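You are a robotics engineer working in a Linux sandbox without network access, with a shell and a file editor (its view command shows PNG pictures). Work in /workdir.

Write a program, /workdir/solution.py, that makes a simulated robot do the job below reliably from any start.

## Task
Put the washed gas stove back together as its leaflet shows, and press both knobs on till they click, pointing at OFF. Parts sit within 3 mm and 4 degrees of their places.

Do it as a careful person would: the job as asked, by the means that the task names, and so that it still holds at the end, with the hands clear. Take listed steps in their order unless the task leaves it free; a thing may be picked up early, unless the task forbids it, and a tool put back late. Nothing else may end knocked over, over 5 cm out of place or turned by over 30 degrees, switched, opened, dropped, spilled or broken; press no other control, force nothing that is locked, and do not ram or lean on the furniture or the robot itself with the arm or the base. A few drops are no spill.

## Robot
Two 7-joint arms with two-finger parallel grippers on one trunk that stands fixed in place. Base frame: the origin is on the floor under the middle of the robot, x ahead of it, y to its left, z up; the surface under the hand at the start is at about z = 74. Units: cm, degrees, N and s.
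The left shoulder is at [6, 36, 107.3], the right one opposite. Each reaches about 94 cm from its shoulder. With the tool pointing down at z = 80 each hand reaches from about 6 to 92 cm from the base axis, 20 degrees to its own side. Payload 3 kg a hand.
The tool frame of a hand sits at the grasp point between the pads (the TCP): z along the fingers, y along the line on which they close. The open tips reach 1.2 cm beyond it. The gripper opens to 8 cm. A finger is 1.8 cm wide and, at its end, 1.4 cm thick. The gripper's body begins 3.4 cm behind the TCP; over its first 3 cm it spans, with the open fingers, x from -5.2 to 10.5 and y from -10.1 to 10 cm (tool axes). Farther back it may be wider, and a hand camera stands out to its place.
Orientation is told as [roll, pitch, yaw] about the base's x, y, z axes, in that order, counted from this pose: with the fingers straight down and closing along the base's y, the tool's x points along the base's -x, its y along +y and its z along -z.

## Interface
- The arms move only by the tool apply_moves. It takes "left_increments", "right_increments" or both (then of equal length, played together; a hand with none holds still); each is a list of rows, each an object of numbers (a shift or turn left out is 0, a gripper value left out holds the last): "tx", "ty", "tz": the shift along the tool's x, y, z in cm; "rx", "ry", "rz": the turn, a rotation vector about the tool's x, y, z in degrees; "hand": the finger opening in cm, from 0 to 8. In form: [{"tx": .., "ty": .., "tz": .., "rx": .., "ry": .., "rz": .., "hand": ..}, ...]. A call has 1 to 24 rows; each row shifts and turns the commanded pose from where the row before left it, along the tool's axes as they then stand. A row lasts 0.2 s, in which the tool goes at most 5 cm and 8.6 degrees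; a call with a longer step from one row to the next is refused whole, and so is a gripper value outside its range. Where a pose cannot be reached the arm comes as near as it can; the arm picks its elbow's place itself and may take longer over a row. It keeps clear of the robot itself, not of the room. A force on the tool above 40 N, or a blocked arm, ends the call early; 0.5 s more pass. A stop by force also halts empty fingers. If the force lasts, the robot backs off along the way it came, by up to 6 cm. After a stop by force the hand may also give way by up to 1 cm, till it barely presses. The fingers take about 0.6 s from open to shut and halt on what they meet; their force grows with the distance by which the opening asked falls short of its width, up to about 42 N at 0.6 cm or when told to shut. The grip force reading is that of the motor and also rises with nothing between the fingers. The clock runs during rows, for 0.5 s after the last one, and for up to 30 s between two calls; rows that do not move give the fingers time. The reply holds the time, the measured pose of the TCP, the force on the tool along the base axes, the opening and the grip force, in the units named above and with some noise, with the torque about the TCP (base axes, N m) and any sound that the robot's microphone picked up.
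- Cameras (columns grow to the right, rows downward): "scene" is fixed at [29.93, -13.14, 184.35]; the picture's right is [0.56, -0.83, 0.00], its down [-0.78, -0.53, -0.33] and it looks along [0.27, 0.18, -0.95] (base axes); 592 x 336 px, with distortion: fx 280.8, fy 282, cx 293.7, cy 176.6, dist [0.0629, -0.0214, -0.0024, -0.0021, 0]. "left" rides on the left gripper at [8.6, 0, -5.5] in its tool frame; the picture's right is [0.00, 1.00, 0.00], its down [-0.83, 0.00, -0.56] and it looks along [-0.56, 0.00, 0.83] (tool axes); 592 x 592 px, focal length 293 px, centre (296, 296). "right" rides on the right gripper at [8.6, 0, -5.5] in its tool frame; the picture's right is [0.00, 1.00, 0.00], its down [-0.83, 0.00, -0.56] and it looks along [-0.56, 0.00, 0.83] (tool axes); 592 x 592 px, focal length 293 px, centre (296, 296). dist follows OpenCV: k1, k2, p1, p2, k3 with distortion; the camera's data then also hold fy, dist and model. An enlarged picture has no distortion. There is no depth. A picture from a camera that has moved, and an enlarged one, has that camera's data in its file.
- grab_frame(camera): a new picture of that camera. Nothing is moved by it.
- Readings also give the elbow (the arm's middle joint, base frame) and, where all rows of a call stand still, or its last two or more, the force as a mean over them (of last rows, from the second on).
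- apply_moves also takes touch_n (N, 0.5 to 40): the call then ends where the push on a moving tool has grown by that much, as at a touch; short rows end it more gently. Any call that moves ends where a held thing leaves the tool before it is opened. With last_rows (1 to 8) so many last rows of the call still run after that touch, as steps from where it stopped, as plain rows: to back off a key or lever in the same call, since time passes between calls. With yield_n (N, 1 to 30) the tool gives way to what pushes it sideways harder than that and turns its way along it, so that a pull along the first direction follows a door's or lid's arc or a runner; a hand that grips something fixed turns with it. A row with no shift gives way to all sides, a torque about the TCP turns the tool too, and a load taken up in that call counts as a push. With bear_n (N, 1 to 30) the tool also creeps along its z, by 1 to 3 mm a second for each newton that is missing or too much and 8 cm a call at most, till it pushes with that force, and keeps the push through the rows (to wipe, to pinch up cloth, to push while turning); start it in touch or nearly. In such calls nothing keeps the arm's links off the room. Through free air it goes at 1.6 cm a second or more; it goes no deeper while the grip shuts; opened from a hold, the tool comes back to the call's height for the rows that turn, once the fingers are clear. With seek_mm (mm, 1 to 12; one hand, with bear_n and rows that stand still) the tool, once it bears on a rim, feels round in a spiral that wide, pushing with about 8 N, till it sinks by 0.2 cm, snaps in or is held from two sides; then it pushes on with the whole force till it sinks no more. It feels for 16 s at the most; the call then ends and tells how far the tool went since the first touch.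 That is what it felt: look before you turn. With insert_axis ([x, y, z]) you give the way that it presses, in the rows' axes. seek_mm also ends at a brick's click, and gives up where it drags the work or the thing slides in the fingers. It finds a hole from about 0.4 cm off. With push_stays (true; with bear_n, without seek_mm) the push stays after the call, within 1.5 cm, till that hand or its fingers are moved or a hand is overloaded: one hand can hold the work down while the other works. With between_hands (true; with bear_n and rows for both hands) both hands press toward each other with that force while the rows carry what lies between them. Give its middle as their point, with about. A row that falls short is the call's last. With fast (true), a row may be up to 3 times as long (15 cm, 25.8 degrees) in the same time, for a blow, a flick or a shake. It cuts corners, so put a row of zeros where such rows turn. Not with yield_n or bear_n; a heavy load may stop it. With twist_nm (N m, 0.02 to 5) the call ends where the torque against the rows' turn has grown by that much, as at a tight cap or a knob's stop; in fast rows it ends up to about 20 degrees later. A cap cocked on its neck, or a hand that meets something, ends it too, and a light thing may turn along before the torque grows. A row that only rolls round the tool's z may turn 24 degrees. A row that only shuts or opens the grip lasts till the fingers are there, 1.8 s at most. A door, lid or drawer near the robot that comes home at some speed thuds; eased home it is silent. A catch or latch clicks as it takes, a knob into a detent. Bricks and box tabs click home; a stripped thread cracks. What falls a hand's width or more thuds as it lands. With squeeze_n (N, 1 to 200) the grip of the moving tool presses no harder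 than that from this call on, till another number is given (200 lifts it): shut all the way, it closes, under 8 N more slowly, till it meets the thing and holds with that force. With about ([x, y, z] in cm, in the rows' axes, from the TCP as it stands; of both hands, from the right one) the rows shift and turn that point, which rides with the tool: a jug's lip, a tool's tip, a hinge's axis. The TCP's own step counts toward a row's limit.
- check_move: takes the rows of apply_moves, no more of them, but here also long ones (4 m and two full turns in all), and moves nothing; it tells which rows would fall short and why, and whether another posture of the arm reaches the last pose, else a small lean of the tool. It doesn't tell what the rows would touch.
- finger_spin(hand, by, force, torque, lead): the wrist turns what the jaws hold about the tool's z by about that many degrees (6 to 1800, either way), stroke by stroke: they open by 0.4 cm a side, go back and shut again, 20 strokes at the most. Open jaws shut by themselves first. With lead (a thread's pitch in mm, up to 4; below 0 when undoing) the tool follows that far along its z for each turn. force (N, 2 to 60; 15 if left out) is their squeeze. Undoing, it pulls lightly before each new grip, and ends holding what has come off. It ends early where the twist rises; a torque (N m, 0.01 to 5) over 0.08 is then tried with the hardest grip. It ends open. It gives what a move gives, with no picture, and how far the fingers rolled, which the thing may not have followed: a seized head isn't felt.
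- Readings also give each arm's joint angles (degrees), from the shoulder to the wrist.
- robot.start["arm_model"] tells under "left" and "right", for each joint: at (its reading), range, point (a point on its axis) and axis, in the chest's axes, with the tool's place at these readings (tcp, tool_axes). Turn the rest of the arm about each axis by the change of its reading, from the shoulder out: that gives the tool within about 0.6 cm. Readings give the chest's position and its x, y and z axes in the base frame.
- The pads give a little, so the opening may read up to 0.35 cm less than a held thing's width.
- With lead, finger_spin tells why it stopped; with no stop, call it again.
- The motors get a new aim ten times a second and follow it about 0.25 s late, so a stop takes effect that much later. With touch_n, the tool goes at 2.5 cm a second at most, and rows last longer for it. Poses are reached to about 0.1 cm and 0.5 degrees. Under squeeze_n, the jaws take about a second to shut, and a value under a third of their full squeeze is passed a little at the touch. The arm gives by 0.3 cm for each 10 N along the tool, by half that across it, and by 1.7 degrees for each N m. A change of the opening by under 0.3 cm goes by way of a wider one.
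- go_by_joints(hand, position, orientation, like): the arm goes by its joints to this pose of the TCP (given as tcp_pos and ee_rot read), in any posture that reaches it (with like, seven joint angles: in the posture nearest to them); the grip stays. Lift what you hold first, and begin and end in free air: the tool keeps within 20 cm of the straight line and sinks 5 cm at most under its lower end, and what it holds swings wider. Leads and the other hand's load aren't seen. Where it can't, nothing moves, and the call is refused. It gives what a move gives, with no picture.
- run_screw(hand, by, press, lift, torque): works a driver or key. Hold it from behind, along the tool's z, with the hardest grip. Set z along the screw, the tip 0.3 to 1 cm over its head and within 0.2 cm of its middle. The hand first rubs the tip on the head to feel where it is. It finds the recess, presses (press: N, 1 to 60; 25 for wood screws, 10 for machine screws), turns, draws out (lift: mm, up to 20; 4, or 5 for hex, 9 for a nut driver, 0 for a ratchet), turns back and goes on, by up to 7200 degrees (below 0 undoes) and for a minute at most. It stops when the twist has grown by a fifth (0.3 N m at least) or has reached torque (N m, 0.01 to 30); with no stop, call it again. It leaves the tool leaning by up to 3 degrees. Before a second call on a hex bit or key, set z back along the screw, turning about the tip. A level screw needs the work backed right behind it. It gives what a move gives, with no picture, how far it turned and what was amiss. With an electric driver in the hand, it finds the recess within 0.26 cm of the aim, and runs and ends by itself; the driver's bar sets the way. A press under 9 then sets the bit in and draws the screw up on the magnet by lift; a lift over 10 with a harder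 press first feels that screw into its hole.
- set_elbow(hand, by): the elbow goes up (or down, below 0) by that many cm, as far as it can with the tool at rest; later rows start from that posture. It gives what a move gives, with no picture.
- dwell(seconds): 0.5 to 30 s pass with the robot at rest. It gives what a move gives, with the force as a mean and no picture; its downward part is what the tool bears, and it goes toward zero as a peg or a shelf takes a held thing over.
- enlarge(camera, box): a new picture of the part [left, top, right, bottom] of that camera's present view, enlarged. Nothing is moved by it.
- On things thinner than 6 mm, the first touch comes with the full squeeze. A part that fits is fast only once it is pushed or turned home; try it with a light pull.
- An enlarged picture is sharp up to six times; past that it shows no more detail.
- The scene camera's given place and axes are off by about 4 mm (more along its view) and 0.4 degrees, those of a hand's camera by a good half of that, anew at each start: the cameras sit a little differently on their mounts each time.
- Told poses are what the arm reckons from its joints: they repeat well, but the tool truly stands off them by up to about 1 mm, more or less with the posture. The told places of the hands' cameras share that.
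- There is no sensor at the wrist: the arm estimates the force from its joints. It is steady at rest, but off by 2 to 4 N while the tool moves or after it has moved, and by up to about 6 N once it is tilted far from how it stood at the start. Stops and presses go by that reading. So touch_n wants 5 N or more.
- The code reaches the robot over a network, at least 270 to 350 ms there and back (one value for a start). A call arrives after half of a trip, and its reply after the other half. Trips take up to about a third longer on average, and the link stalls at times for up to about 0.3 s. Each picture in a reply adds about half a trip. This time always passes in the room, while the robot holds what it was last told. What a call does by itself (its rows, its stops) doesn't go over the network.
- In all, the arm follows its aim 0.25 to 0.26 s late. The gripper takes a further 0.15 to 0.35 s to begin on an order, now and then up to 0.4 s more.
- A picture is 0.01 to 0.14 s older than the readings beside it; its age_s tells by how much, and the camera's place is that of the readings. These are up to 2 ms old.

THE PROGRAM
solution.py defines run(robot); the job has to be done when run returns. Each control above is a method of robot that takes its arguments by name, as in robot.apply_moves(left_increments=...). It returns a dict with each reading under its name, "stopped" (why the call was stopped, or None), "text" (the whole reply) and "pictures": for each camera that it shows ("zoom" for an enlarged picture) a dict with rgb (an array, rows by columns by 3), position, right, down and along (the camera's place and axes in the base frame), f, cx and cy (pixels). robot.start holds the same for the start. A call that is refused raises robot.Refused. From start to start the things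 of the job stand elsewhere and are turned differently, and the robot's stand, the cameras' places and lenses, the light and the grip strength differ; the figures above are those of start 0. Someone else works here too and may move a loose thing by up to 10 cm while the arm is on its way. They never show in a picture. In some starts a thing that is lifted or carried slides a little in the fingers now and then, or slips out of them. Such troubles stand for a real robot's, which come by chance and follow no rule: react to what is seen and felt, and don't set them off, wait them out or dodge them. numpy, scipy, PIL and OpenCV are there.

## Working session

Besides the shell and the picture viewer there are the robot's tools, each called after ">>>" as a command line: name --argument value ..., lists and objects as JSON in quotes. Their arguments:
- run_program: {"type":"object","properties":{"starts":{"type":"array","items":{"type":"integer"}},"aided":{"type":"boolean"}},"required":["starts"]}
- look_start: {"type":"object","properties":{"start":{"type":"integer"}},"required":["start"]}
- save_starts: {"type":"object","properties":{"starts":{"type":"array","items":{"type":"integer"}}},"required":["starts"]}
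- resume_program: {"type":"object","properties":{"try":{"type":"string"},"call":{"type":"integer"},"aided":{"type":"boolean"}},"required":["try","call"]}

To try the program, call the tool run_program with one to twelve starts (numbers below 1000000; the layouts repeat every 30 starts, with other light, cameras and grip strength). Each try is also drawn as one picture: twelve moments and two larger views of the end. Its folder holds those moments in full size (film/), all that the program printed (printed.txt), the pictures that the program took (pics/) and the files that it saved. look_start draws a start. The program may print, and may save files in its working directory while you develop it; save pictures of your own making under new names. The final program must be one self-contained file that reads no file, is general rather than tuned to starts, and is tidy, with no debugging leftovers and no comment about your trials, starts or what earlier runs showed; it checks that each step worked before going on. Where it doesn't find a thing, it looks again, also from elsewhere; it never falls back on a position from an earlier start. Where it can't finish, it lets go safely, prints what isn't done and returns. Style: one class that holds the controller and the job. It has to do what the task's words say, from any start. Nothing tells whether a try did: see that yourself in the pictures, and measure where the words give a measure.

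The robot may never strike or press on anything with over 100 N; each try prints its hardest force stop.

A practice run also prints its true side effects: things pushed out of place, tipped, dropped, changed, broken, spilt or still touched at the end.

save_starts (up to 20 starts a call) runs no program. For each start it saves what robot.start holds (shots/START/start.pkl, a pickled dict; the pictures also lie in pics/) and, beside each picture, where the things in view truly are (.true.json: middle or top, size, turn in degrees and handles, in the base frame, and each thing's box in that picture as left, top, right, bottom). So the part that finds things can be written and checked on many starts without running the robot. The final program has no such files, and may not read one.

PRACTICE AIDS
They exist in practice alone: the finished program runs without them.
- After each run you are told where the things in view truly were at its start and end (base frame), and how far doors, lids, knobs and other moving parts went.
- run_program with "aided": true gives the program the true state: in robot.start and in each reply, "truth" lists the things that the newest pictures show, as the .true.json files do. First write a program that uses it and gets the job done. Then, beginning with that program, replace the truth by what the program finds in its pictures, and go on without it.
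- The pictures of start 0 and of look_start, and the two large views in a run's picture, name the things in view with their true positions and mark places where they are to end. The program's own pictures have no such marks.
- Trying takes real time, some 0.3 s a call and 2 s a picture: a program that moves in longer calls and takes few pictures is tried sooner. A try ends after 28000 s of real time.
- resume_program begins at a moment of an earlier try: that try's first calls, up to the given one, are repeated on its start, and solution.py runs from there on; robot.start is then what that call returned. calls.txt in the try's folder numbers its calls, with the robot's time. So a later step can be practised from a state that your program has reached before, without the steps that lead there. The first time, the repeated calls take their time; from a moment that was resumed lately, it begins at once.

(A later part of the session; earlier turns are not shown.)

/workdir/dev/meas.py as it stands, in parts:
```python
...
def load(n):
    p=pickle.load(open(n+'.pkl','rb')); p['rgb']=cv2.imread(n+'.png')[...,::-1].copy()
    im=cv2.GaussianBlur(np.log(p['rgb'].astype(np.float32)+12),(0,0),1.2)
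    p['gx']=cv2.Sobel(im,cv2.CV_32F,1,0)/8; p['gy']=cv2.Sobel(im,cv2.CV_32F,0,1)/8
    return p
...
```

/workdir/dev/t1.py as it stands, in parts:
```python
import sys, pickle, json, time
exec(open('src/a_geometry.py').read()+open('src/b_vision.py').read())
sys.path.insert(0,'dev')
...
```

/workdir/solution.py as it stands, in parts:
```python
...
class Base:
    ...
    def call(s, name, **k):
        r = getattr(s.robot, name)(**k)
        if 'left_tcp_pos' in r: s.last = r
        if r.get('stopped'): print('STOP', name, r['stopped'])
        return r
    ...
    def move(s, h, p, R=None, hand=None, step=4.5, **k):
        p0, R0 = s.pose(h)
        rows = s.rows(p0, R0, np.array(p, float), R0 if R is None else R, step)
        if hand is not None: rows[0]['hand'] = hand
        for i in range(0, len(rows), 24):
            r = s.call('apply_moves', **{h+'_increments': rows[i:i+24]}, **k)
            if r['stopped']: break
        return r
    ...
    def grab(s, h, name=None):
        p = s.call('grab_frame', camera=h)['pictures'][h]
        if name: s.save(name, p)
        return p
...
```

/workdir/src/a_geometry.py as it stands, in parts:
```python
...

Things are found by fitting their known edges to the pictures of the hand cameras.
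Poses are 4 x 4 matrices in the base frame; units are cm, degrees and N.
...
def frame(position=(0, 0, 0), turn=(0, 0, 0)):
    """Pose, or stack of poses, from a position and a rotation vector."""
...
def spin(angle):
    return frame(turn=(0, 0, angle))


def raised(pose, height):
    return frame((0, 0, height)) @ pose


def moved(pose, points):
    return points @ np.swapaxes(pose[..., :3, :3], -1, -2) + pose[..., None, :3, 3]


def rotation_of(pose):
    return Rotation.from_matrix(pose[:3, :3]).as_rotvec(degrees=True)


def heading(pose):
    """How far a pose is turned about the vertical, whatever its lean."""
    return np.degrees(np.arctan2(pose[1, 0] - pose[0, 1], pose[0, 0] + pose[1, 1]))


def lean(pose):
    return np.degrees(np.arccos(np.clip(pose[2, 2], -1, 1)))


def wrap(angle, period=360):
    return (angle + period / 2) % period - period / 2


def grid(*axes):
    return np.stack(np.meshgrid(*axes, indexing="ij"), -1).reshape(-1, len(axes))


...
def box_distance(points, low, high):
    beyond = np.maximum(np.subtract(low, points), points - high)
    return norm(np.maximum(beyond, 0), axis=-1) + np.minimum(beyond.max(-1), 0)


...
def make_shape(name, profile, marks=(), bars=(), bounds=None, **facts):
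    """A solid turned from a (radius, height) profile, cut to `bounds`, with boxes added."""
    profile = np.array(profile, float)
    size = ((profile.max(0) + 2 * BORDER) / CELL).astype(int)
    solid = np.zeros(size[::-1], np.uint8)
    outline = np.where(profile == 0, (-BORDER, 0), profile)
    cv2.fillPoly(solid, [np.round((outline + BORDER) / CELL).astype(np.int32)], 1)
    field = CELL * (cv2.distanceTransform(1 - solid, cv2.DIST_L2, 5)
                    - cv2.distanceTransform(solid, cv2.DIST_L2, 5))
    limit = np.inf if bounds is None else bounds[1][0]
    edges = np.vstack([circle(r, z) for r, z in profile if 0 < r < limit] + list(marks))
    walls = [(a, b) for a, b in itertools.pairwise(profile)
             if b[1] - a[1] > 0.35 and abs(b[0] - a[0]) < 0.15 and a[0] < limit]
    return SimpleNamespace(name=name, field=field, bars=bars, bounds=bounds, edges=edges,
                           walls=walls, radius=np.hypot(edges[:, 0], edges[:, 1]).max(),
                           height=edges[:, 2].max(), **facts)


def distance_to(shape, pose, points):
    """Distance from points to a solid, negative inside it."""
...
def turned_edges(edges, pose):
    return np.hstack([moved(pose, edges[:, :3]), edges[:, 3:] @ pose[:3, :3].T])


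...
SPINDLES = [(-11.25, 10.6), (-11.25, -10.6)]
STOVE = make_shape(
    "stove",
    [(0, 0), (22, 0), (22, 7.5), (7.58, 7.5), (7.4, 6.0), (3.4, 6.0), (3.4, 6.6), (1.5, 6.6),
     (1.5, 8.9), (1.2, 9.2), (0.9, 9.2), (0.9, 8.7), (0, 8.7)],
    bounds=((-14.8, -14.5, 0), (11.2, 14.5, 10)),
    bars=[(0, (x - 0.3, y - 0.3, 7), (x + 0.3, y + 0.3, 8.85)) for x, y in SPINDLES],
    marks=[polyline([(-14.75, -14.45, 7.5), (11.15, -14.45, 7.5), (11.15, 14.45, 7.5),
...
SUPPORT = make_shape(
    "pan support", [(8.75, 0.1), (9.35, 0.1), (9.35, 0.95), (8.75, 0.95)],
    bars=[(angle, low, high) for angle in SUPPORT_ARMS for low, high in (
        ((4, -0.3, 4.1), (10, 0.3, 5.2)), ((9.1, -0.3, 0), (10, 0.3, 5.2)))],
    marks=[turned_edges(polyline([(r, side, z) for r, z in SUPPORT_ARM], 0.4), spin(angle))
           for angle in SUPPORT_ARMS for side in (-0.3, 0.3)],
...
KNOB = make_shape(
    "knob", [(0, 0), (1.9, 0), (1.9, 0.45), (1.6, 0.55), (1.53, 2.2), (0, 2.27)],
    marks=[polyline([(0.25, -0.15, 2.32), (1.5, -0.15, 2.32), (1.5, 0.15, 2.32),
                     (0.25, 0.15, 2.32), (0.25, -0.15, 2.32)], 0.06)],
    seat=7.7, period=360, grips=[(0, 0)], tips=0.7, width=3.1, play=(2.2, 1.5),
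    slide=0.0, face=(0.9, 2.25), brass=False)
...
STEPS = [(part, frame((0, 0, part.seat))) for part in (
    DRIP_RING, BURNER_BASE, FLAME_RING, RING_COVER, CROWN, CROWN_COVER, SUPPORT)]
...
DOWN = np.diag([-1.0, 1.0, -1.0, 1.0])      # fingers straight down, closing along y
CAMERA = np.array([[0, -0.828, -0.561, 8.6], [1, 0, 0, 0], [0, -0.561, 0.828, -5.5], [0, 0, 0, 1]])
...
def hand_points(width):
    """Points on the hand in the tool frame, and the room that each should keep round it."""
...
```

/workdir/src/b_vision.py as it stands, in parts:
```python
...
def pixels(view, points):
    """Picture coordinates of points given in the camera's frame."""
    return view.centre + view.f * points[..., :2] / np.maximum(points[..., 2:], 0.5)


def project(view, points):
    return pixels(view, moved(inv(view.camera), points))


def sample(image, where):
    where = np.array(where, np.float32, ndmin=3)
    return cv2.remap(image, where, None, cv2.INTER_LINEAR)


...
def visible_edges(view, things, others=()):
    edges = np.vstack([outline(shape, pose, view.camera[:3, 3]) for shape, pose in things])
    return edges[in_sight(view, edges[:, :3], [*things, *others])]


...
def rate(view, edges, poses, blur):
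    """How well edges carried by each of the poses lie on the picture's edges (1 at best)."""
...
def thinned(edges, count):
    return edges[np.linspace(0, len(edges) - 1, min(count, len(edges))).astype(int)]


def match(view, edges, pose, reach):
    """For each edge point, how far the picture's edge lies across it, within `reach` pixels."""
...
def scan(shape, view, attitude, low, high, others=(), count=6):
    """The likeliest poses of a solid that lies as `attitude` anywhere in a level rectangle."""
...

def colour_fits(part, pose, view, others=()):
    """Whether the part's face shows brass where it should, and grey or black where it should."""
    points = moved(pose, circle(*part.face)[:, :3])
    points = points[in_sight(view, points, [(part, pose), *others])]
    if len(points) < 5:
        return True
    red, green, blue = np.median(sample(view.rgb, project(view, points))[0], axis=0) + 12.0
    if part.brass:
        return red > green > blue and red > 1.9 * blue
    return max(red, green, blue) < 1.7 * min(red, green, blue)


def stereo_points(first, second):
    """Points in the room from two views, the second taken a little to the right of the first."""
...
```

```bash
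cd /workdir && python3 - <<'EOF'
s=open('src/a_geometry.py').read()
s=s.replace("""    return SimpleNamespace(name=name, field=field, bars=bars, bounds=bounds, edges=edges,
                           walls=walls, radius=np.hypot(edges[:, 0], edges[:, 1]).max(),
                           height=edges[:, 2].max(), **facts)""","""    return SimpleNamespace(name=name, field=field, bars=bars, bounds=bounds, edges=edges,
                           marks=marks, walls=walls, radius=norm(edges[:, :2], axis=1).max(),
                           height=edges[:, 2].max(), **facts)""")
s+='''

# ---------------------------------------------------------------- the arms

SIDE = {"left": 1, "right": -1}
UPPER_ARM, FOREARM, WRIST_OFFSET, HAND_LENGTH = 32.66, 39.27, 8.8, 20.7


def unit(vectors):
    return vectors / (norm(vectors, axis=-1, keepdims=True) + 1e-9)


def strain(shoulder, side, poses):
    """How awkward tool poses are for an arm with its elbow up; infinite where out of reach."""
    axis, ahead = poses[..., :3, 2], -poses[..., :3, 0]
    flange = poses[..., :3, 3] - HAND_LENGTH * axis - shoulder
    out = unit(flange * (1, 1, 0))
    forearm = out
    for _ in range(3):
        offset = unit(forearm - axis * (forearm * axis).sum(-1, keepdims=True))
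        wrist = flange - WRIST_OFFSET * offset
        span = norm(wrist, axis=-1)
        fold = np.clip((span ** 2 + FOREARM ** 2 - UPPER_ARM ** 2) / (2 * span * FOREARM), -1, 1)
        slope = (np.arcsin(wrist[..., 2] / span) - np.arccos(fold) - np.radians(12))[..., None]
        forearm = np.cos(slope) * unit(wrist * (1, 1, 0)) + np.sin(slope) * (0, 0, 1)
    bend = np.degrees(np.arccos(np.clip((forearm * axis).sum(-1), -1, 1)))
    roll = side * np.degrees(np.arctan2((np.cross(ahead, offset) * axis).sum(-1),
                                        (ahead * offset).sum(-1)))
    roll = abs(wrap(roll + 45))
    possible = (span > 28) & (span < 71.7) & (roll < 150) & (bend > 12) & ((offset * out).sum(-1) > 0.3)
    cost = 1.5 * (np.maximum(span - 67.5, 0) / 4) ** 3 + 0.4 * (roll / 150) ** 4
    return np.where(possible, cost, np.inf)
'''
open('src/a_geometry.py','w').write(s)
EOF
cat > src/c_job.py <<'EOF'


# ---------------------------------------------------------------- the job

TABLE = 74.0                    # about; the stove's fit tells it closely
FLAT = np.array([1, 1, 0, 0, 0, 0.0])
LOOKOUTS = [("left", 58, 30), ("right", 58, -28), ("left", 36, 32), ("right", 36, -30),
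            ("left", 52, 0), ("left", 62, 48), ("right", 60, -52), ("right", 36, 0)]
HOVER = 3.5                     # height over a grasp or a seat from which the hand looks again
KNOWN = 0.42                    # agreement from which a thing counts as recognised


class StoveJob:
    """Moves the arms, looks, and works through the leaflet's steps."""

    def __init__(self, robot):
        self.robot = robot
        self.state = robot.start
        self.shoulder = {hand: np.add(self.state["chest position"],
                                      robot.start["arm_model"][hand]["point"][0]) for hand in SIDE}
        self.mount = {hand: np.eye(4) for hand in SIDE}     # each camera's true place in its told one
        self.stove = {}                                     # the stove's pose as each arm finds it
        self.placed = []                                    # parts that are on, in the stove's frame
        self.surveys = []                                   # (hand, view) of the table from high up
        self.clutter = np.zeros((0, 3))                     # points of whatever else stands about
        self.clutter_tree = cKDTree(self.clutter)

    # ------------------------------------------------------------ moving

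    def act(self, control, **arguments):
        reply = getattr(self.robot, control)(**arguments)
        if "left_tcp_pos" in reply:
            self.state = reply
        return reply

    def tool(self, hand):
        pose = frame(self.state[f"{hand}_tcp_pos"])
        pose[:3, :3] = Rotation.from_euler("xyz", self.state[f"{hand}_ee_rot"], degrees=True).as_matrix()
        return pose @ DOWN

    def width(self, hand):
        return self.state[f"{hand}_width"]

    def strain(self, hand, poses):
        return strain(self.shoulder[hand], SIDE[hand], poses)

    def bearing(self, hand, point):
        x, y = point[:2] - self.shoulder[hand][:2]
        return np.degrees(np.arctan2(y, x))

    def between(self, hand, start, end, shares):
        """Poses on the straight way, turning the way round that the last joint allows."""
        headings, leans = [], []
        for pose in (start, end):
            middle = self.bearing(hand, pose[:3, 3]) - 45 * SIDE[hand]
            headings.append(middle + wrap(heading(pose @ DOWN) - middle))
            leans.append(rotation_of(spin(-headings[-1]) @ pose @ DOWN))
        ends = np.c_[[start[:3, 3], end[:3, 3]], np.outer(headings, (0, 0, 1)), leans]
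        mixed = ends[0] + np.outer(shares, ends[1] - ends[0])
        return frame(mixed[:, :3], mixed[:, 3:6]) @ frame(turn=mixed[:, 6:]) @ DOWN

    def legs(self, hand, start, end, step):
        """The way as runs of poses, one a row, that begin and end gently and fit into a call."""
        rough = self.between(hand, start, end, np.linspace(0, 1, 9))
        turn = sum(norm(rotation_of(inv(a) @ b)) for a, b in itertools.pairwise(rough))
        rows = max(norm(end[:3, 3] - start[:3, 3]) / step, turn / 7.5, 0.01)
        count = int(np.ceil(rows / 18))
        pace = np.r_[0.3, 0.7, np.ones(max(0, int(np.ceil(rows / count)) - 2)), 0.7, 0.3]
        return [list(self.between(hand, start, end, (k + np.cumsum(pace) / pace.sum()) / count))
                for k in range(count)]

    def move(self, hand, *goals, step=4.5, width=None, **options):
        """Goes straight from goal to goal. Returns the last reply; a stop ends the move."""
        last = self.tool(hand)
        calls = [[]]
        for start, end in itertools.pairwise([last, *goals]):
            for leg in self.legs(hand, start, end, step):
                if len(calls[-1]) + len(leg) > 22:
                    calls.append([])
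                calls[-1] += leg
        for poses in calls:
            rows = []
            for pose in poses:
                change = inv(last) @ pose
                values = map(float, (*change[:3, 3], *rotation_of(change)))
                rows.append(dict(zip(("tx", "ty", "tz", "rx", "ry", "rz"), values)))
                last = pose
            if width is not None:
                rows[0]["hand"] = float(width)
            reply = self.act("apply_moves", **{f"{hand}_increments": rows + [{"tz": 0.0}] * 2}, **options)
            if reply["stopped"] or not self.is_at(hand, last, 1.5):
                break
        return reply

    def is_at(self, hand, pose, within=0.5):
        off = inv(pose) @ self.tool(hand)
        return norm(off[:3, 3]) < within and norm(rotation_of(off)) < 6 * within

    def grip(self, hand, width):
        rows = [{"hand": float(np.clip(width, 0, 8))}, {"tz": 0.0}]
        return self.act("apply_moves", **{f"{hand}_increments": rows})

    def rise(self, hand, height, **options):
        return self.move(hand, raised(self.tool(hand), height), step=2.5, **options)

    # ------------------------------------------------------------ keeping clear

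    def assembly(self, hand):
        """The stove and the parts on it, as (shape, pose)."""
        if hand not in self.stove:
            return []
        return [(STOVE, self.stove[hand])] + [(part, self.stove[hand] @ at) for part, at in self.placed]

    def table(self, hand):
        return self.stove[hand][2, 3] if hand in self.stove else TABLE

    def note_clutter(self, hand, views):
        """Takes in what a stereo pair shows above the table, in place of older low points there."""
        points = stereo_points(*views)
        points = points[(points[:, 2] > self.table(hand) + 0.7) & (points[:, 2] < TABLE + 40)]
        old = self.clutter
        if len(old):
            shown = np.all([sample(view.open, project(view, part))[0] > 0
                            for view in views for part in [old]], axis=0)
            old = old[~shown | (old[:, 2] > TABLE + 12)]
        self.clutter = np.unique(np.round(np.vstack([old, points]) / 0.6), axis=0) * 0.6
        self.forget(*self.assembly(hand))

    def forget(self, *things):
        """Leaves things whose shapes are known out of the clutter."""
        for shape, pose in things:
            if shape is STOVE:
                keep = box_distance(moved(inv(pose), self.clutter), (-16, -16, -2), (14, 16, 30)) > 0
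            else:
                keep = distance_to(shape, pose, self.clutter) > 1.0
            self.clutter = self.clutter[keep]
        columns = (self.clutter[:, None] - np.outer(np.arange(0, 9, 1.5), (0, 0, 1))).reshape(-1, 3)
        self.clutter_tree = cKDTree(columns[columns[:, 2] > TABLE])

    def crowding(self, hand, poses, width, load=None):
        """For each tool pose, by how much the hand and its load lack the room that they should keep:
        to the table and the stove, and to the clutter."""
        points, room = hand_points(width)
        if load is not None:
            carried = moved(load[1], thinned(load[0].edges, 150)[:, :3])
            points, room = np.vstack([points, carried]), np.r_[room, np.full(len(carried), 1.3)]
        points = moved(poses, points)
        gap = points[..., 2] - self.table(hand)
        for shape, pose in self.assembly(hand):
            near = points[..., 2] < pose[2, 3] + shape.height + 2
            gap[near] = np.minimum(gap[near], distance_to(shape, pose, points[near]))
        loose = self.clutter_tree.query(points, distance_upper_bound=2.5)[0]
        return np.maximum(room - gap, 0).max(-1), np.maximum(room + 0.7 - loose, 0).max(-1)

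    def travel(self, hand, goal, width=None, load=None):
        """Goes up, across and down to the goal, by the lowest way that is clear and in reach."""
        start = self.tool(hand)
        opening = self.width(hand) if width is None else max(width, self.width(hand))
        low = max(start[2, 3], goal[2, 3])
        best = (np.inf, [goal])
        for lift, back in itertools.product((0, 2, 4, 7, 10, 14, 20), (0, 8, 16)):
            above = [raised(pose, low + lift - pose[2, 3]) for pose in (start, goal)]
            drawn = []
            for pose in above:
                out = (pose[:3, 3] - self.shoulder[hand]) * (1, 1, 0)
                drawn.append(frame(-unit(out) * np.clip(norm(out) - 66, 0, back)) @ pose)
            across = [above[0], *drawn, above[1]]
            poses = np.concatenate([
                self.between(hand, a, b, np.linspace(0, 1, 3 * sum(map(len, self.legs(hand, a, b, 4.5))) // 2))
                for a, b in itertools.pairwise(across) if a is drawn[0] or not np.allclose(a, b)])
            cost = 50 * np.isinf(self.strain(hand, poses[1:])).mean() + 0.01 * (lift + back / 4)
            if cost < best[0]:
                firm, loose = self.crowding(hand, poses, opening, load)
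                best = min(best, (cost + 3 * firm.max() + loose.max(), [*across, goal]), key=lambda b: b[0])
        way = [b for a, b in itertools.pairwise([start, *best[1]]) if not np.allclose(a, b)]
        reply = self.move(hand, *(way or [goal]), width=width, step=4.5 if load is None else 3.5)
        return not reply["stopped"] and self.is_at(hand, goal)

    def park(self, hand):
        pose = frame((42, 44 * SIDE[hand], TABLE + 34)) @ DOWN
        if not self.is_at(hand, pose, 2):
            self.travel(hand, pose)

    def use(self, hand):
        """Clears the way for one hand."""
        self.park("left" if hand == "right" else "right")
        return hand

    # ------------------------------------------------------------ looking

    def look(self, hand, point=None, radius=None):
        """A view of the hand's camera; enlarged round `point` if that is given."""
        tool = self.tool(hand)
        if point is None:
            picture = self.act("grab_frame", camera=hand)["pictures"][hand]
        else:
            whole = self.robot.start["pictures"][hand]
            size = min(whole["rgb"].shape[:2])
            x, y, depth = moved(inv(tool @ CAMERA), np.array([point]))[0]
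            half = np.clip(whole["f"] * radius / depth, size / 10, size / 2)
            middle = np.array([whole["cx"], whole["cy"]]) + whole["f"] * np.array([x, y]) / depth
            left, top = (np.clip(middle, half, size - half) - half).astype(int).tolist()
            box = [left, top, left + int(2 * half), top + int(2 * half)]
            picture = self.act("enlarge", camera=hand, box=box)["pictures"]["zoom"]
        return make_view(picture, self.mount[hand], tool, self.width(hand))

    def viewpoint(self, hand, point, distance, turn=0, tilt=0):
        """A clear tool pose in reach from which the camera has `point` well above the fingers."""
        poses = []
        for more_tilt, farther in itertools.product(range(0, 41, 8), (0, 5, 10)):
            pose = (spin(self.bearing(hand, point)) @ frame(turn=(0, -tilt - more_tilt, 0))
                    @ spin(turn) @ DOWN)
            target = CAMERA @ np.r_[(distance + farther) * unit(np.array([0, -0.16, 1])), 1]
            poses.append(frame(point - (pose @ target)[:3]) @ pose)
        poses = np.array(poses)
        firm, loose = self.crowding(hand, raised(poses, -1), 8)
        cost = np.minimum(self.strain(hand, poses), 99) + 3 * firm + loose + 0.02 * np.arange(len(poses))
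        return poses[cost.argmin()]

    def look_twice(self, hand, pose, baseline, point=None, radius=None):
        """A stereo pair from either side of a tool pose."""
        self.travel(hand, pose @ frame((0, -baseline / 2, 0)), width=8)
        first = self.look(hand, point, radius)
        self.move(hand, pose @ frame((0, baseline / 2, 0)))
        return [first, self.look(hand, point, radius)]

    def survey(self, hand, x, y):
        """Looks over the table from high up, with the camera above (x, y)."""
        self.use(hand)
        pose = frame(turn=(0, 8, 0)) @ DOWN
        pose[:3, 3] = np.subtract((x, y, TABLE + 42), (pose @ CAMERA)[:3, 3])
        views = self.look_twice(hand, pose, 9)
        self.note_clutter(hand, views)
        self.surveys.append((hand, views))

    def nearer_hand(self, point):
        return min(SIDE, key=lambda hand: norm(point - self.shoulder[hand]))

    # ------------------------------------------------------------ the stove

    def find_stove(self):
        """Finds the stove in the surveys, adding more of them until it is found."""
        for count, lookout in enumerate(LOOKOUTS):
            self.survey(*lookout)
            if count == 0:
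                continue
            views = [view for _, pair in self.surveys for view in pair]
            found = []
            for view in views[::2]:
                for _, pose in scan(BURNER, view, frame((0, 0, TABLE)), (30, -48), (94, 48), count=2):
                    pose = best_turn(STOVE, pose, views, 360)
                    found.append(fit([(STOVE, pose)], views, (0.5, 0.5, 0.5, 0, 0, 2)))
            pose, agreed = max(found, key=lambda item: item[1], default=(None, 0))
            if agreed > 0.25:
                self.stove = {hand: pose for hand in SIDE}
                self.forget((STOVE, pose))
                return True
        return False

    def calibrate(self, hand):
        """Finds the stove's pose and the camera's place on the hand from views round the burner."""
        self.use(hand)
        sights = []
        for distance, turn, tilt, radius in ((30, 0, 0, None), (21, 55, 0, 8.5), (21, -110, 0, 8.5),
                                             (21, -45, 0, 8.5), (21, 0, -14, 8.5), (22, 0, 20, 8.5)):
            stove = self.stove[hand]
            point = (stove @ (0 if radius else -4, 0, 7.5, 1))[:3]
            self.travel(hand, self.viewpoint(hand, point, distance, turn * SIDE[hand], tilt), width=8)
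            view = self.look(hand, point if radius else None, radius)
            pose, agreed = fit([(STOVE, stove)], [view], (0.4, 0.4, 0.4, 0.3, 0.3, 0.5))
            if agreed > 0.3:
                edges = turned_edges(visible_edges(view, [(STOVE, pose)]), inv(pose))
                sights.append((view, edges, match(view, edges, pose, 3)))
        if len(sights) < 4:
            return False

        def misses(values):
            stove = frame(values[:3]) @ self.stove[hand] @ spin(values[3])
            mount = frame(values[4:7], values[7:])
            rows = [values[4:] * 4]
            for view, edges, found in sights:
                where = pixels(view, moved(inv(view.told @ mount) @ stove, edges[:, :3]))
                miss = ((where - found.where) * found.normal).sum(1) - found.offset
                rows.append(miss * found.weight * found.points[:, 2] / view.f / 0.04)
            return np.concatenate(rows)

        values = least_squares(misses, np.zeros(10), loss="soft_l1").x
        self.stove[hand] = frame(values[:3]) @ self.stove[hand] @ spin(values[3])
        self.mount[hand] = frame(values[4:7], values[7:])
        for owner, views in self.surveys:
            for view in views:
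                view.camera = view.told @ self.mount[owner]
        return True

    # ------------------------------------------------------------ finding a loose part

    def spot(self, part, hand, views, low, high):
        """Poses in which the views show the part standing on the table, the likeliest first."""
        others, found = self.assembly(hand), []
        flat = frame((0, 0, self.table(hand)))
        guesses = [pose for view in views for _, pose in scan(part, view, flat, low, high, others[:1], 8)
                   if colour_fits(part, pose, view, others[:1])]
        for count, pose in enumerate(guesses):
            if any(norm(pose[:3, 3] - earlier[:3, 3]) < 0.5 for earlier in guesses[:count]):
                continue
            pose = best_turn(part, pose, views, part.period)
            found.append(fit([(part, pose)], views, (0.2, 0.2, 0.05, 0, 0, 2), others[:1]))
        return sorted(found, key=lambda item: -item[1])

    def look_for(self, part, point):
        """Looks closely round a point. Returns the part's pose there, or None."""
        hand = self.use(self.nearer_hand(point))
        views = self.look_twice(hand, self.viewpoint(hand, point, 22 + part.radius), 6)
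        self.note_clutter(hand, views)
        for pose, agreed in self.spot(part, hand, views, point[:2] - 16, point[:2] + 16):
            if agreed > KNOWN:
                return pose
        return None

    def find(self, part, last_seen):
        """The pose of a loose part: where it was last seen, else wherever a survey shows one."""
        if last_seen is not None:
            pose = self.look_for(part, last_seen)
            if pose is not None:
                return pose
        for lookout in [None, *LOOKOUTS]:
            if lookout:
                self.survey(*lookout)
            guesses = [guess for hand, views in self.surveys[-1 if lookout else 0:]
                       for guess in self.spot(part, hand, views, (24, -68), (104, 68))]
            for guess, agreed in sorted(guesses, key=lambda item: -item[1])[:2]:
                pose = self.look_for(part, guess[:3, 3]) if agreed > 0.25 else None
                if pose is not None:
                    return pose
        return None

    # ------------------------------------------------------------ planning a grasp

    def placings(self, hand, part, place, held):
        """Ways to seat a part that lies as `held` in the tool, the easiest first: (cost, the part's
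        pose at its seat, how high above that the fingers have to let go)."""
        seats = self.stove[hand] @ place @ frame(turn=grid([0], [0], np.arange(0, 360, part.period or 15)))
        tools = seats @ inv(held)
        costs = np.maximum(self.strain(hand, tools), self.strain(hand, raised(tools, HOVER)))
        lifts = np.arange(0, part.slide + 0.01, 0.1)
        found = []
        for k in np.argsort(costs)[:4]:
            if np.isfinite(costs[k]):
                poses = frame(grid([0], [0], lifts)) @ tools[k]
                firm, loose = self.crowding(hand, poses, part.width + part.play[1])
                lift = np.argmin(firm + 0.01 * lifts)
                if firm[lift] < 0.5:
                    found.append((costs[k] + 4 * firm[lift] + loose[lift] + lifts[lift], seats[k], lifts[lift]))
        return sorted(found, key=lambda item: item[0])

    def plan(self, part, pose, place, failed):
        """The hand and the grasp (in the part's frame) that suit both the pick and the seat."""
        options = []
        step = 90 if part is SUPPORT else 15
        for hand, angle, (x, y), tilt in itertools.product(SIDE, range(0, 360, step), part.grips,
                                                           range(-40, 41, 8)):
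            height = part.tips + 1.2 * np.cos(np.radians(tilt)) + 0.7 * abs(np.sin(np.radians(tilt)))
            grasp = spin(angle + 45) @ frame((x, y, height), (0, tilt, 0)) @ DOWN
            tool = pose @ grasp
            cost = self.strain(hand, tool) + (tilt / 24) ** 2 + 0.02 * abs(tilt)
            cost += sum(1.0 for other, old in failed if other == hand and norm(rotation_of(inv(old) @ tool)) < 25)
            options.append((cost, hand, grasp))
        best = (np.inf, None, None)
        for cost, hand, grasp in sorted(options, key=lambda item: item[0]):
            if cost >= best[0]:
                break
            poses = frame(grid([0], [0], (0, 2, 5))) @ pose @ grasp
            firm, loose = self.crowding(hand, poses, part.width + part.play[0])
            cost += 4 * firm.max() + 2 * loose.max()
            if firm.max() < 0.6 and cost < best[0]:
                placings = self.placings(hand, part, place, inv(grasp))
                if placings and cost + placings[0][0] < best[0]:
                    best = (cost + placings[0][0], hand, grasp)
        return best[1:]

    # ------------------------------------------------------------ picking and placing

    def holds(self, hand, part):
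        return self.width(hand) > 0.45 * part.width and self.state[f"{hand}_finger_force"] > 5

    def pick(self, hand, part, pose, grasp):
        """Takes the part up. Returns its pose in the tool frame, or None if it isn't in the hand."""
        self.use(hand)
        if not self.travel(hand, raised(pose @ grasp, HOVER), width=part.width + part.play[0]):
            return None
        pose, agreed = fit([(part, pose)], [self.look(hand)], (0.2, 0.2, 0.02, 0, 0, 1 if part.period else 0),
                           self.assembly(hand))
        if agreed < 0.3:
            return None
        self.move(hand, raised(pose @ grasp, 2))
        self.move(hand, pose @ grasp, step=0.4, touch_n=8)
        if self.is_at(hand, pose @ grasp, 0.3):
            self.grip(hand, 0)
            if abs(self.width(hand) - part.width) < min(0.5, 0.55 * part.width):
                held = inv(self.tool(hand)) @ pose
                self.rise(hand, HOVER)
                return held if self.holds(hand, part) else None
            self.grip(hand, part.width + part.play[0])
        self.rise(hand, HOVER)
        return None

    def in_hand(self, hand, part, held, view):
        """The part's pose in the tool frame, as a view shows it now."""
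        tool = self.tool(hand)
        pose, agreed = fit([(part, tool @ held)], [view], (0.25, 0.1, 0.25, 2, 4, 4), self.assembly(hand), tool)
        return inv(tool) @ pose if agreed > 0.2 else held

    def line_up(self, hand, part, place, held):
        """Carries the part to just above its seat. Returns (held, seat, lift), or None."""
        seat = None
        for _ in range(4):
            placings = self.placings(hand, part, place, held)
            if not placings:
                return None
            if seat is None:
                _, seat, lift = placings[0]
                arrived = self.travel(hand, raised(seat, HOVER) @ inv(held), load=(part, held))
            else:
                tool = self.tool(hand)
                _, seat, lift = min(placings, key=lambda p: p[0] + norm(rotation_of(inv(tool @ held) @ p[1])))
                arrived = not self.move(hand, raised(seat, HOVER) @ inv(held), step=1)["stopped"]
            if not arrived or not self.holds(hand, part):
                return None
            before, held = held, self.in_hand(hand, part, held, self.look(hand))
            if not part.period:
                held = held @ spin(-heading(inv(before) @ held))
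            change = inv(before) @ held
            if norm(change[:3, 3]) < 0.2 and norm(rotation_of(change)) < 2:
                break
        return held, seat, lift

    def lower(self, hand, part, held, seat, lift):
        """Lowers the part onto its seat. Tells whether it got there."""
        goal = raised(seat, lift) @ inv(held)
        self.move(hand, raised(goal, HOVER - lift - 0.3), step=1)
        if part is KNOB:
            reply = self.move(hand, raised(goal, -0.4), step=0.3, touch_n=22)
            return "snap" in str(reply.get("heard"))
        self.move(hand, raised(goal, 0.1 if lift else -0.2), step=0.3, touch_n=6)
        return self.tool(hand)[2, 3] - goal[2, 3] < 0.3 and self.holds(hand, part)

    def let_go(self, hand, part):
        self.grip(hand, self.width(hand) + part.play[1])
        self.rise(hand, HOVER)

    def put_on(self, hand, part, place, held):
        """Seats the part in the hand and lets go of it."""
        for _ in range(3):
            lined_up = self.line_up(hand, part, place, held)
            if lined_up is None:
                break
            held = lined_up[0]
            if self.lower(hand, part, *lined_up) or not self.holds(hand, part):
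                break
            self.rise(hand, 2)
        self.let_go(hand, part)

    def check(self, hand, part, place):
        """The part's pose in the stove's frame if two views show it in its place, else None."""
        seat = self.stove[hand] @ place
        point = (seat @ (0, 0, part.height, 1))[:3]
        views = self.look_twice(hand, self.viewpoint(hand, point, 18 + 0.8 * part.radius, tilt=-8), 10,
                                point, 1.2 * part.radius + 1.5)
        pose, agreed = fit([(part, seat)], views, (0.15, 0.15, 0.15, 1.5, 1.5, 3 if part.period else 0),
                           self.assembly(hand))
        off = inv(seat) @ pose
        turn = abs(heading(off)) if part.period else 0
        if agreed > 0.25 and norm(off[:3, 3]) < 0.27 and lean(off) < 3 and turn < 3.2:
            return place @ off
        return None

    def fit_part(self, part, place):
        """Does one step of the leaflet. Tells whether the part is seen in its place."""
        last_seen, failed = None, []
        for _ in range(8):
            pose = self.find(part, last_seen)
            if pose is None:
                return False
            last_seen = pose[:3, 3]
            self.forget((part, pose))
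            hand, grasp = self.plan(part, pose, place, failed)
            if hand is None:
                return False
            held = self.pick(hand, part, pose, grasp)
            if held is None:
                failed.append((hand, pose @ grasp))
                continue
            self.put_on(hand, part, place, held)
            found = self.check(hand, part, place)
            if found is not None:
                self.placed.append((part, found))
                return True
        return False

    def work(self):
        """Goes through the steps in their order. Returns those that aren't done."""
        if not (self.find_stove() and self.calibrate("right") and self.calibrate("left")):
            return STEPS
        for done, (part, place) in enumerate(STEPS):
            if not self.fit_part(part, place):
                return STEPS[done:]
        return []

    def run(self):
        left_over = self.work()
        for hand in SIDE:
            self.park(hand)
        if left_over:
            print("Not done:", ", ".join(part.name for part, _ in left_over))
        else:
            print("The stove is together, and both knobs are on at OFF.")


def run(robot):
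    StoveJob(robot).run()
EOF
python3 - <<'EOF'
s=open('/workdir/src/b_vision.py').read()
s=s.replace('''def colour_fits(''','''def best_turn(shape, pose, views, period):
    """The pose turned about its own axis to where the solid's marks fit best."""
    if not period:
        return pose
    poses = pose @ frame(turn=grid([0], [0], np.arange(0, period, 2)))
    marks = np.vstack(shape.marks)
    return poses[sum(rate(view, marks, poses, 2) for view in views).argmax()]


def colour_fits(''')
open('/workdir/src/b_vision.py','w').write(s)
s=open('/workdir/src/a_geometry.py').read()
s=s.replace('''STOVE = make_shape(
    "stove",
    [(0, 0), (22, 0), (22, 7.5), (7.58, 7.5), (7.4, 6.0), (3.4, 6.0), (3.4, 6.6), (1.5, 6.6),
     (1.5, 8.9), (1.2, 9.2), (0.9, 9.2), (0.9, 8.7), (0, 8.7)],
    bounds=((-14.8, -14.5, 0), (11.2, 14.5, 10)),
''','''STOVE_PROFILE = [(0, 0), (22, 0), (22, 7.5), (7.58, 7.5), (7.4, 6.0), (3.4, 6.0), (3.4, 6.6),
                 (1.5, 6.6), (1.5, 8.9), (1.2, 9.2), (0.9, 9.2), (0.9, 8.7), (0, 8.7)]
STOVE_BOUNDS = ((-14.8, -14.5, 0), (11.2, 14.5, 10))
BURNER = make_shape("burner", STOVE_PROFILE, bounds=STOVE_BOUNDS)
STOVE = make_shape(
    "stove", STOVE_PROFILE, bounds=STOVE_BOUNDS,
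''')
open('/workdir/src/a_geometry.py','w').write(s)
EOF
cat > dev/tail.py <<'EOF'


# ======== development only
import pickle as _pk, time as _time, sys as _sys, traceback as _tb
_NAMES = {'drip ring': 'drip ring', 'burner base': 'burner base', 'flame ring': 'brass flame ring', 'ring cover': 'burner ring cover', 'crown': 'brass crown', 'crown cover': 'crown cover', 'pan support': 'pan support', 'knob': 'stove knob', 'stove': 'gas stove'}
_J = SimpleNamespace(job=None, calls=0, views=0, log=open('log.txt', 'w'), truth=[], fits=[])
def _p(*a):
    print('[%d %.0fs]' % (_J.calls, _J.job.state['t']), *a, file=_J.log, flush=True)
def _f(T):
    return '(%.2f %.2f %.2f h%.1f l%.1f)' % (*T[:3, 3], heading(T), lean(T))
def _t(name, T=None):
    c = [t for t in _J.truth if t['name'] == _NAMES.get(name)]
    if T is not None: c = sorted(c, key=lambda t: norm(np.array(t['centre']) - T[:3, 3]))[:1]
    return ' '.join('TRUE %s h%d l%d foot %.1f' % (t['centre'], wrap(t['yaw'] + 90), t['tilt'], t['foot_top_z'][0]) for t in c)
_fit = fit
def fit(things, views, spread, others=(), pivot=None):
    r = _fit(things, views, spread, others, pivot)
    who = _sys._getframe(1).f_code.co_name
    if who not in ('spot', 'rummage') or r[1] > 0.3:
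        _p('   fit', len(_J.fits), who, things[0][0].name, [v.id for v in views], _f(things[0][1]), '->', _f(r[0]), 'q%.2f' % r[1], _t(things[0][0].name, r[0]))
        _J.fits.append(dict(who=who, things=[(s.name, p) for s, p in things], views=[v.id for v in views], cams=[v.camera for v in views], spread=spread, others=[(s.name, p) for s, p in others], pivot=pivot, result=r))
    return r
_mv = make_view
def make_view(picture, mount, tool, width):
    v = _mv(picture, mount, tool, width); v.id = _J.views; _J.views += 1
    _pk.dump(dict(picture={k: x for k, x in picture.items() if k != 'rgb'}, mount=mount, tool=tool, width=width, truth=_J.truth, call=_J.calls), open('v%03d.pkl' % v.id, 'wb'))
    return v
class Dev(StoveJob):
    def act(self, control, **k):
        r = super().act(control, **k); _J.calls += 1
        if 'truth' in r: _J.truth = r['truth']
        if r.get('stopped') or r.get('heard') or 'short' in r['text']:
            h = 'left' if 'left_increments' in k else 'right'
            _p('  !', control, (r.get('stopped') or '')[:110], 'heard', r.get('heard'), [l[:160] for l in r['text'].split('\n') if 'short' in l], r.get(h + '_tcp_pos'), r.get(h + '_ft_force'), 'w', r.get(h + '_width'))
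        return r
    def travel(self, hand, goal, width=None, load=None):
        r = super().travel(hand, goal, width, load)
        if not r: _p('  travel failed', hand, _f(goal @ DOWN), _f(self.tool(hand) @ DOWN), self.state[hand + '_joint angles'], self.strain(hand, goal))
        return r
def _wrap(name):
    def f(self, *a, **k):
        t0 = _time.process_time()
        r = getattr(StoveJob, name)(self, *a, **k)
        def s(x):
            if isinstance(x, np.ndarray) and x.shape == (4, 4): return _f(x if x[2, 2] > 0 else x @ DOWN)
            if isinstance(x, SimpleNamespace): return getattr(x, 'name', 'view')
            if isinstance(x, (tuple, list)): return '[' + ' '.join(s(y) for y in x) + ']'
            if isinstance(x, (float, np.ndarray)): return str(np.round(x, 2))
            return str(x)
        extra = ''
        if a and isinstance(a[0], str) and a[0] in SIDE and name in ('pick', 'lower', 'line_up', 'let_go'):
            extra = 'tool %s w %.2f J %s' % (_f(self.tool(a[0]) @ DOWN), self.width(a[0]), np.round(self.state[a[0] + '_joint angles']).astype(int).tolist())
        if name == 'calibrate': extra = '%s mount %s %s' % (_f(self.stove[a[0]]), self.mount[a[0]][:3, 3].round(2), rotation_of(self.mount[a[0]]).round(2))
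        _p(name.upper(), *[s(x) for x in a[:2]], '=>', s(r), extra, 'cpu %.0f' % (_time.process_time() - t0))
        return r
    setattr(Dev, name, f)
for _n in ('find_stove', 'calibrate', 'find', 'look_for', 'survey', 'plan', 'pick', 'line_up', 'lower', 'let_go', 'check', 'fit_part', 'set_aside', 'right_up', 'nudge'):
    if hasattr(StoveJob, _n): _wrap(_n)
def run(robot):
    _J.job = Dev(robot)
    try:
        _J.job.run()
    finally:
        _pk.dump(_J.fits, open('fits.pkl', 'wb'))
        _pk.dump({k: getattr(_J.job, k) for k in ('mount', 'stove', 'clutter', 'shoulder')}, open('job.pkl', 'wb'))
EOF
cat > build.sh <<'EOF'
#!/bin/bash
cd /workdir
if [ "$1" = dev ]; then cat src/a_geometry.py src/b_vision.py src/c_job.py dev/tail.py > solution.py; else cat src/a_geometry.py src/b_vision.py src/c_job.py > solution.py; fi
python3 -c "import ast;ast.parse(open('solution.py').read())" && wc -l solution.py
EOF
chmod +x build.sh; ./build.sh dev
cat > dev/t2.py <<'EOF'
import pickle
exec(open('src/a_geometry.py').read())
S={'left':np.array([6,36,107.3]),'right':np.array([6,-36,107.3])}
for h,p,r in [('left',(46.31,30.79,111.71),(0,0,0)),('left',(93.8,43.4,75.6),(0,-35,0)),('left',(70,43.4,75.6),(0,0,170)),('left',(70,43.4,75.6),(0,0,-170)),('right',(70,-43.4,75.6),(0,0,170)),('right',(84.2,-26.1,77.8),(0,-8,0))]:
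    T=frame(p);T[:3,:3]=Rotation.from_euler('xyz',r,degrees=True).as_matrix();print(h,p,r,strain(S[h],SIDE[h],T@DOWN))
EOF
python3 dev/t2.py
```

```text
1120 solution.py
left (46.31, 30.79, 111.71) (0, 0, 0) 0.005940796258070557
left (93.8, 43.4, 75.6) (0, -35, 0) inf
left (70, 43.4, 75.6) (0, 0, 170) inf
left (70, 43.4, 75.6) (0, 0, -170) 0.23695156914521817
right (70, -43.4, 75.6) (0, 0, 170) 0.23695156914521817
right (84.2, -26.1, 77.8) (0, -8, 0) 0.009747129495527728
```

>>> run_program --starts '[0]' --aided true

```text
start 0: the program ran to its end; ended at 353 s after 130 calls; force stops 0; side effects: none; picture: runs/006_start0/film.png
truly, at the start (base frame, cm): drip ring middle [53.7, 36.3, 75.0], turned -89.0 degrees; burner base middle [76.2, 35.0, 75.1], turned 101.0 degrees; brass flame ring middle [81.3, 48.1, 74.9], turned 97.0 degrees; burner ring cover middle [76.9, -12.5, 74.5], turned 112.0 degrees; brass crown middle [84.2, -26.1, 75.7], turned 73.0 degrees; crown cover middle [73.4, -23.4, 74.7], turned 47.0 degrees; pan support middle [50.3, -22.9, 76.6], turned 84.0 degrees; stove knob middle [37.2, 46.8, 75.1], turned -45.0 degrees; stove knob middle [68.9, 49.1, 75.1], turned -99.0 degrees; gas stove middle [64.6, 11.0, 78.6], turned -90.0 degrees
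truly, at the end (base frame, cm): drip ring middle [65.4, 11.0, 81.2], turned -135.0 degrees; burner base middle [65.4, 11.0, 81.7], turned 85.0 degrees; brass flame ring middle [65.3, 10.9, 83.2], turned 67.0 degrees; burner ring cover middle [67.4, 10.8, 84.6], turned 134.0 degrees; brass crown middle [84.2, -26.1, 75.7], turned 73.0 degrees; crown cover middle [73.4, -23.4, 74.7], turned 47.0 degrees; pan support middle [50.3, -22.9, 76.6], turned 84.0 degrees; stove knob middle [37.2, 46.8, 75.1], turned -45.0 degrees; stove knob middle [68.9, 49.1, 75.1], turned -99.0 degrees; kulfi mould middle [51.9, -50.8, 75.2], turned 164.0 degrees; green mould lid middle [53.0, -39.5, 74.7], turned -90.0 degrees; kulfi mould middle [60.1, -50.7, 75.2], turned 161.0 degrees; pink mould lid middle [61.0, -39.5, 74.7], turned -90.0 degrees; kulfi mould middle [69.0, -50.7, 75.2], turned 150.0 degrees; yellow mould lid middle [69.0, -39.5, 74.7], turned -90.0 degrees; kulfi rack middle [61.0, -68.0, 77.3], turned -90.0 degrees
Not done: ring cover, crown, crown cover, pan support, knob, knob
```

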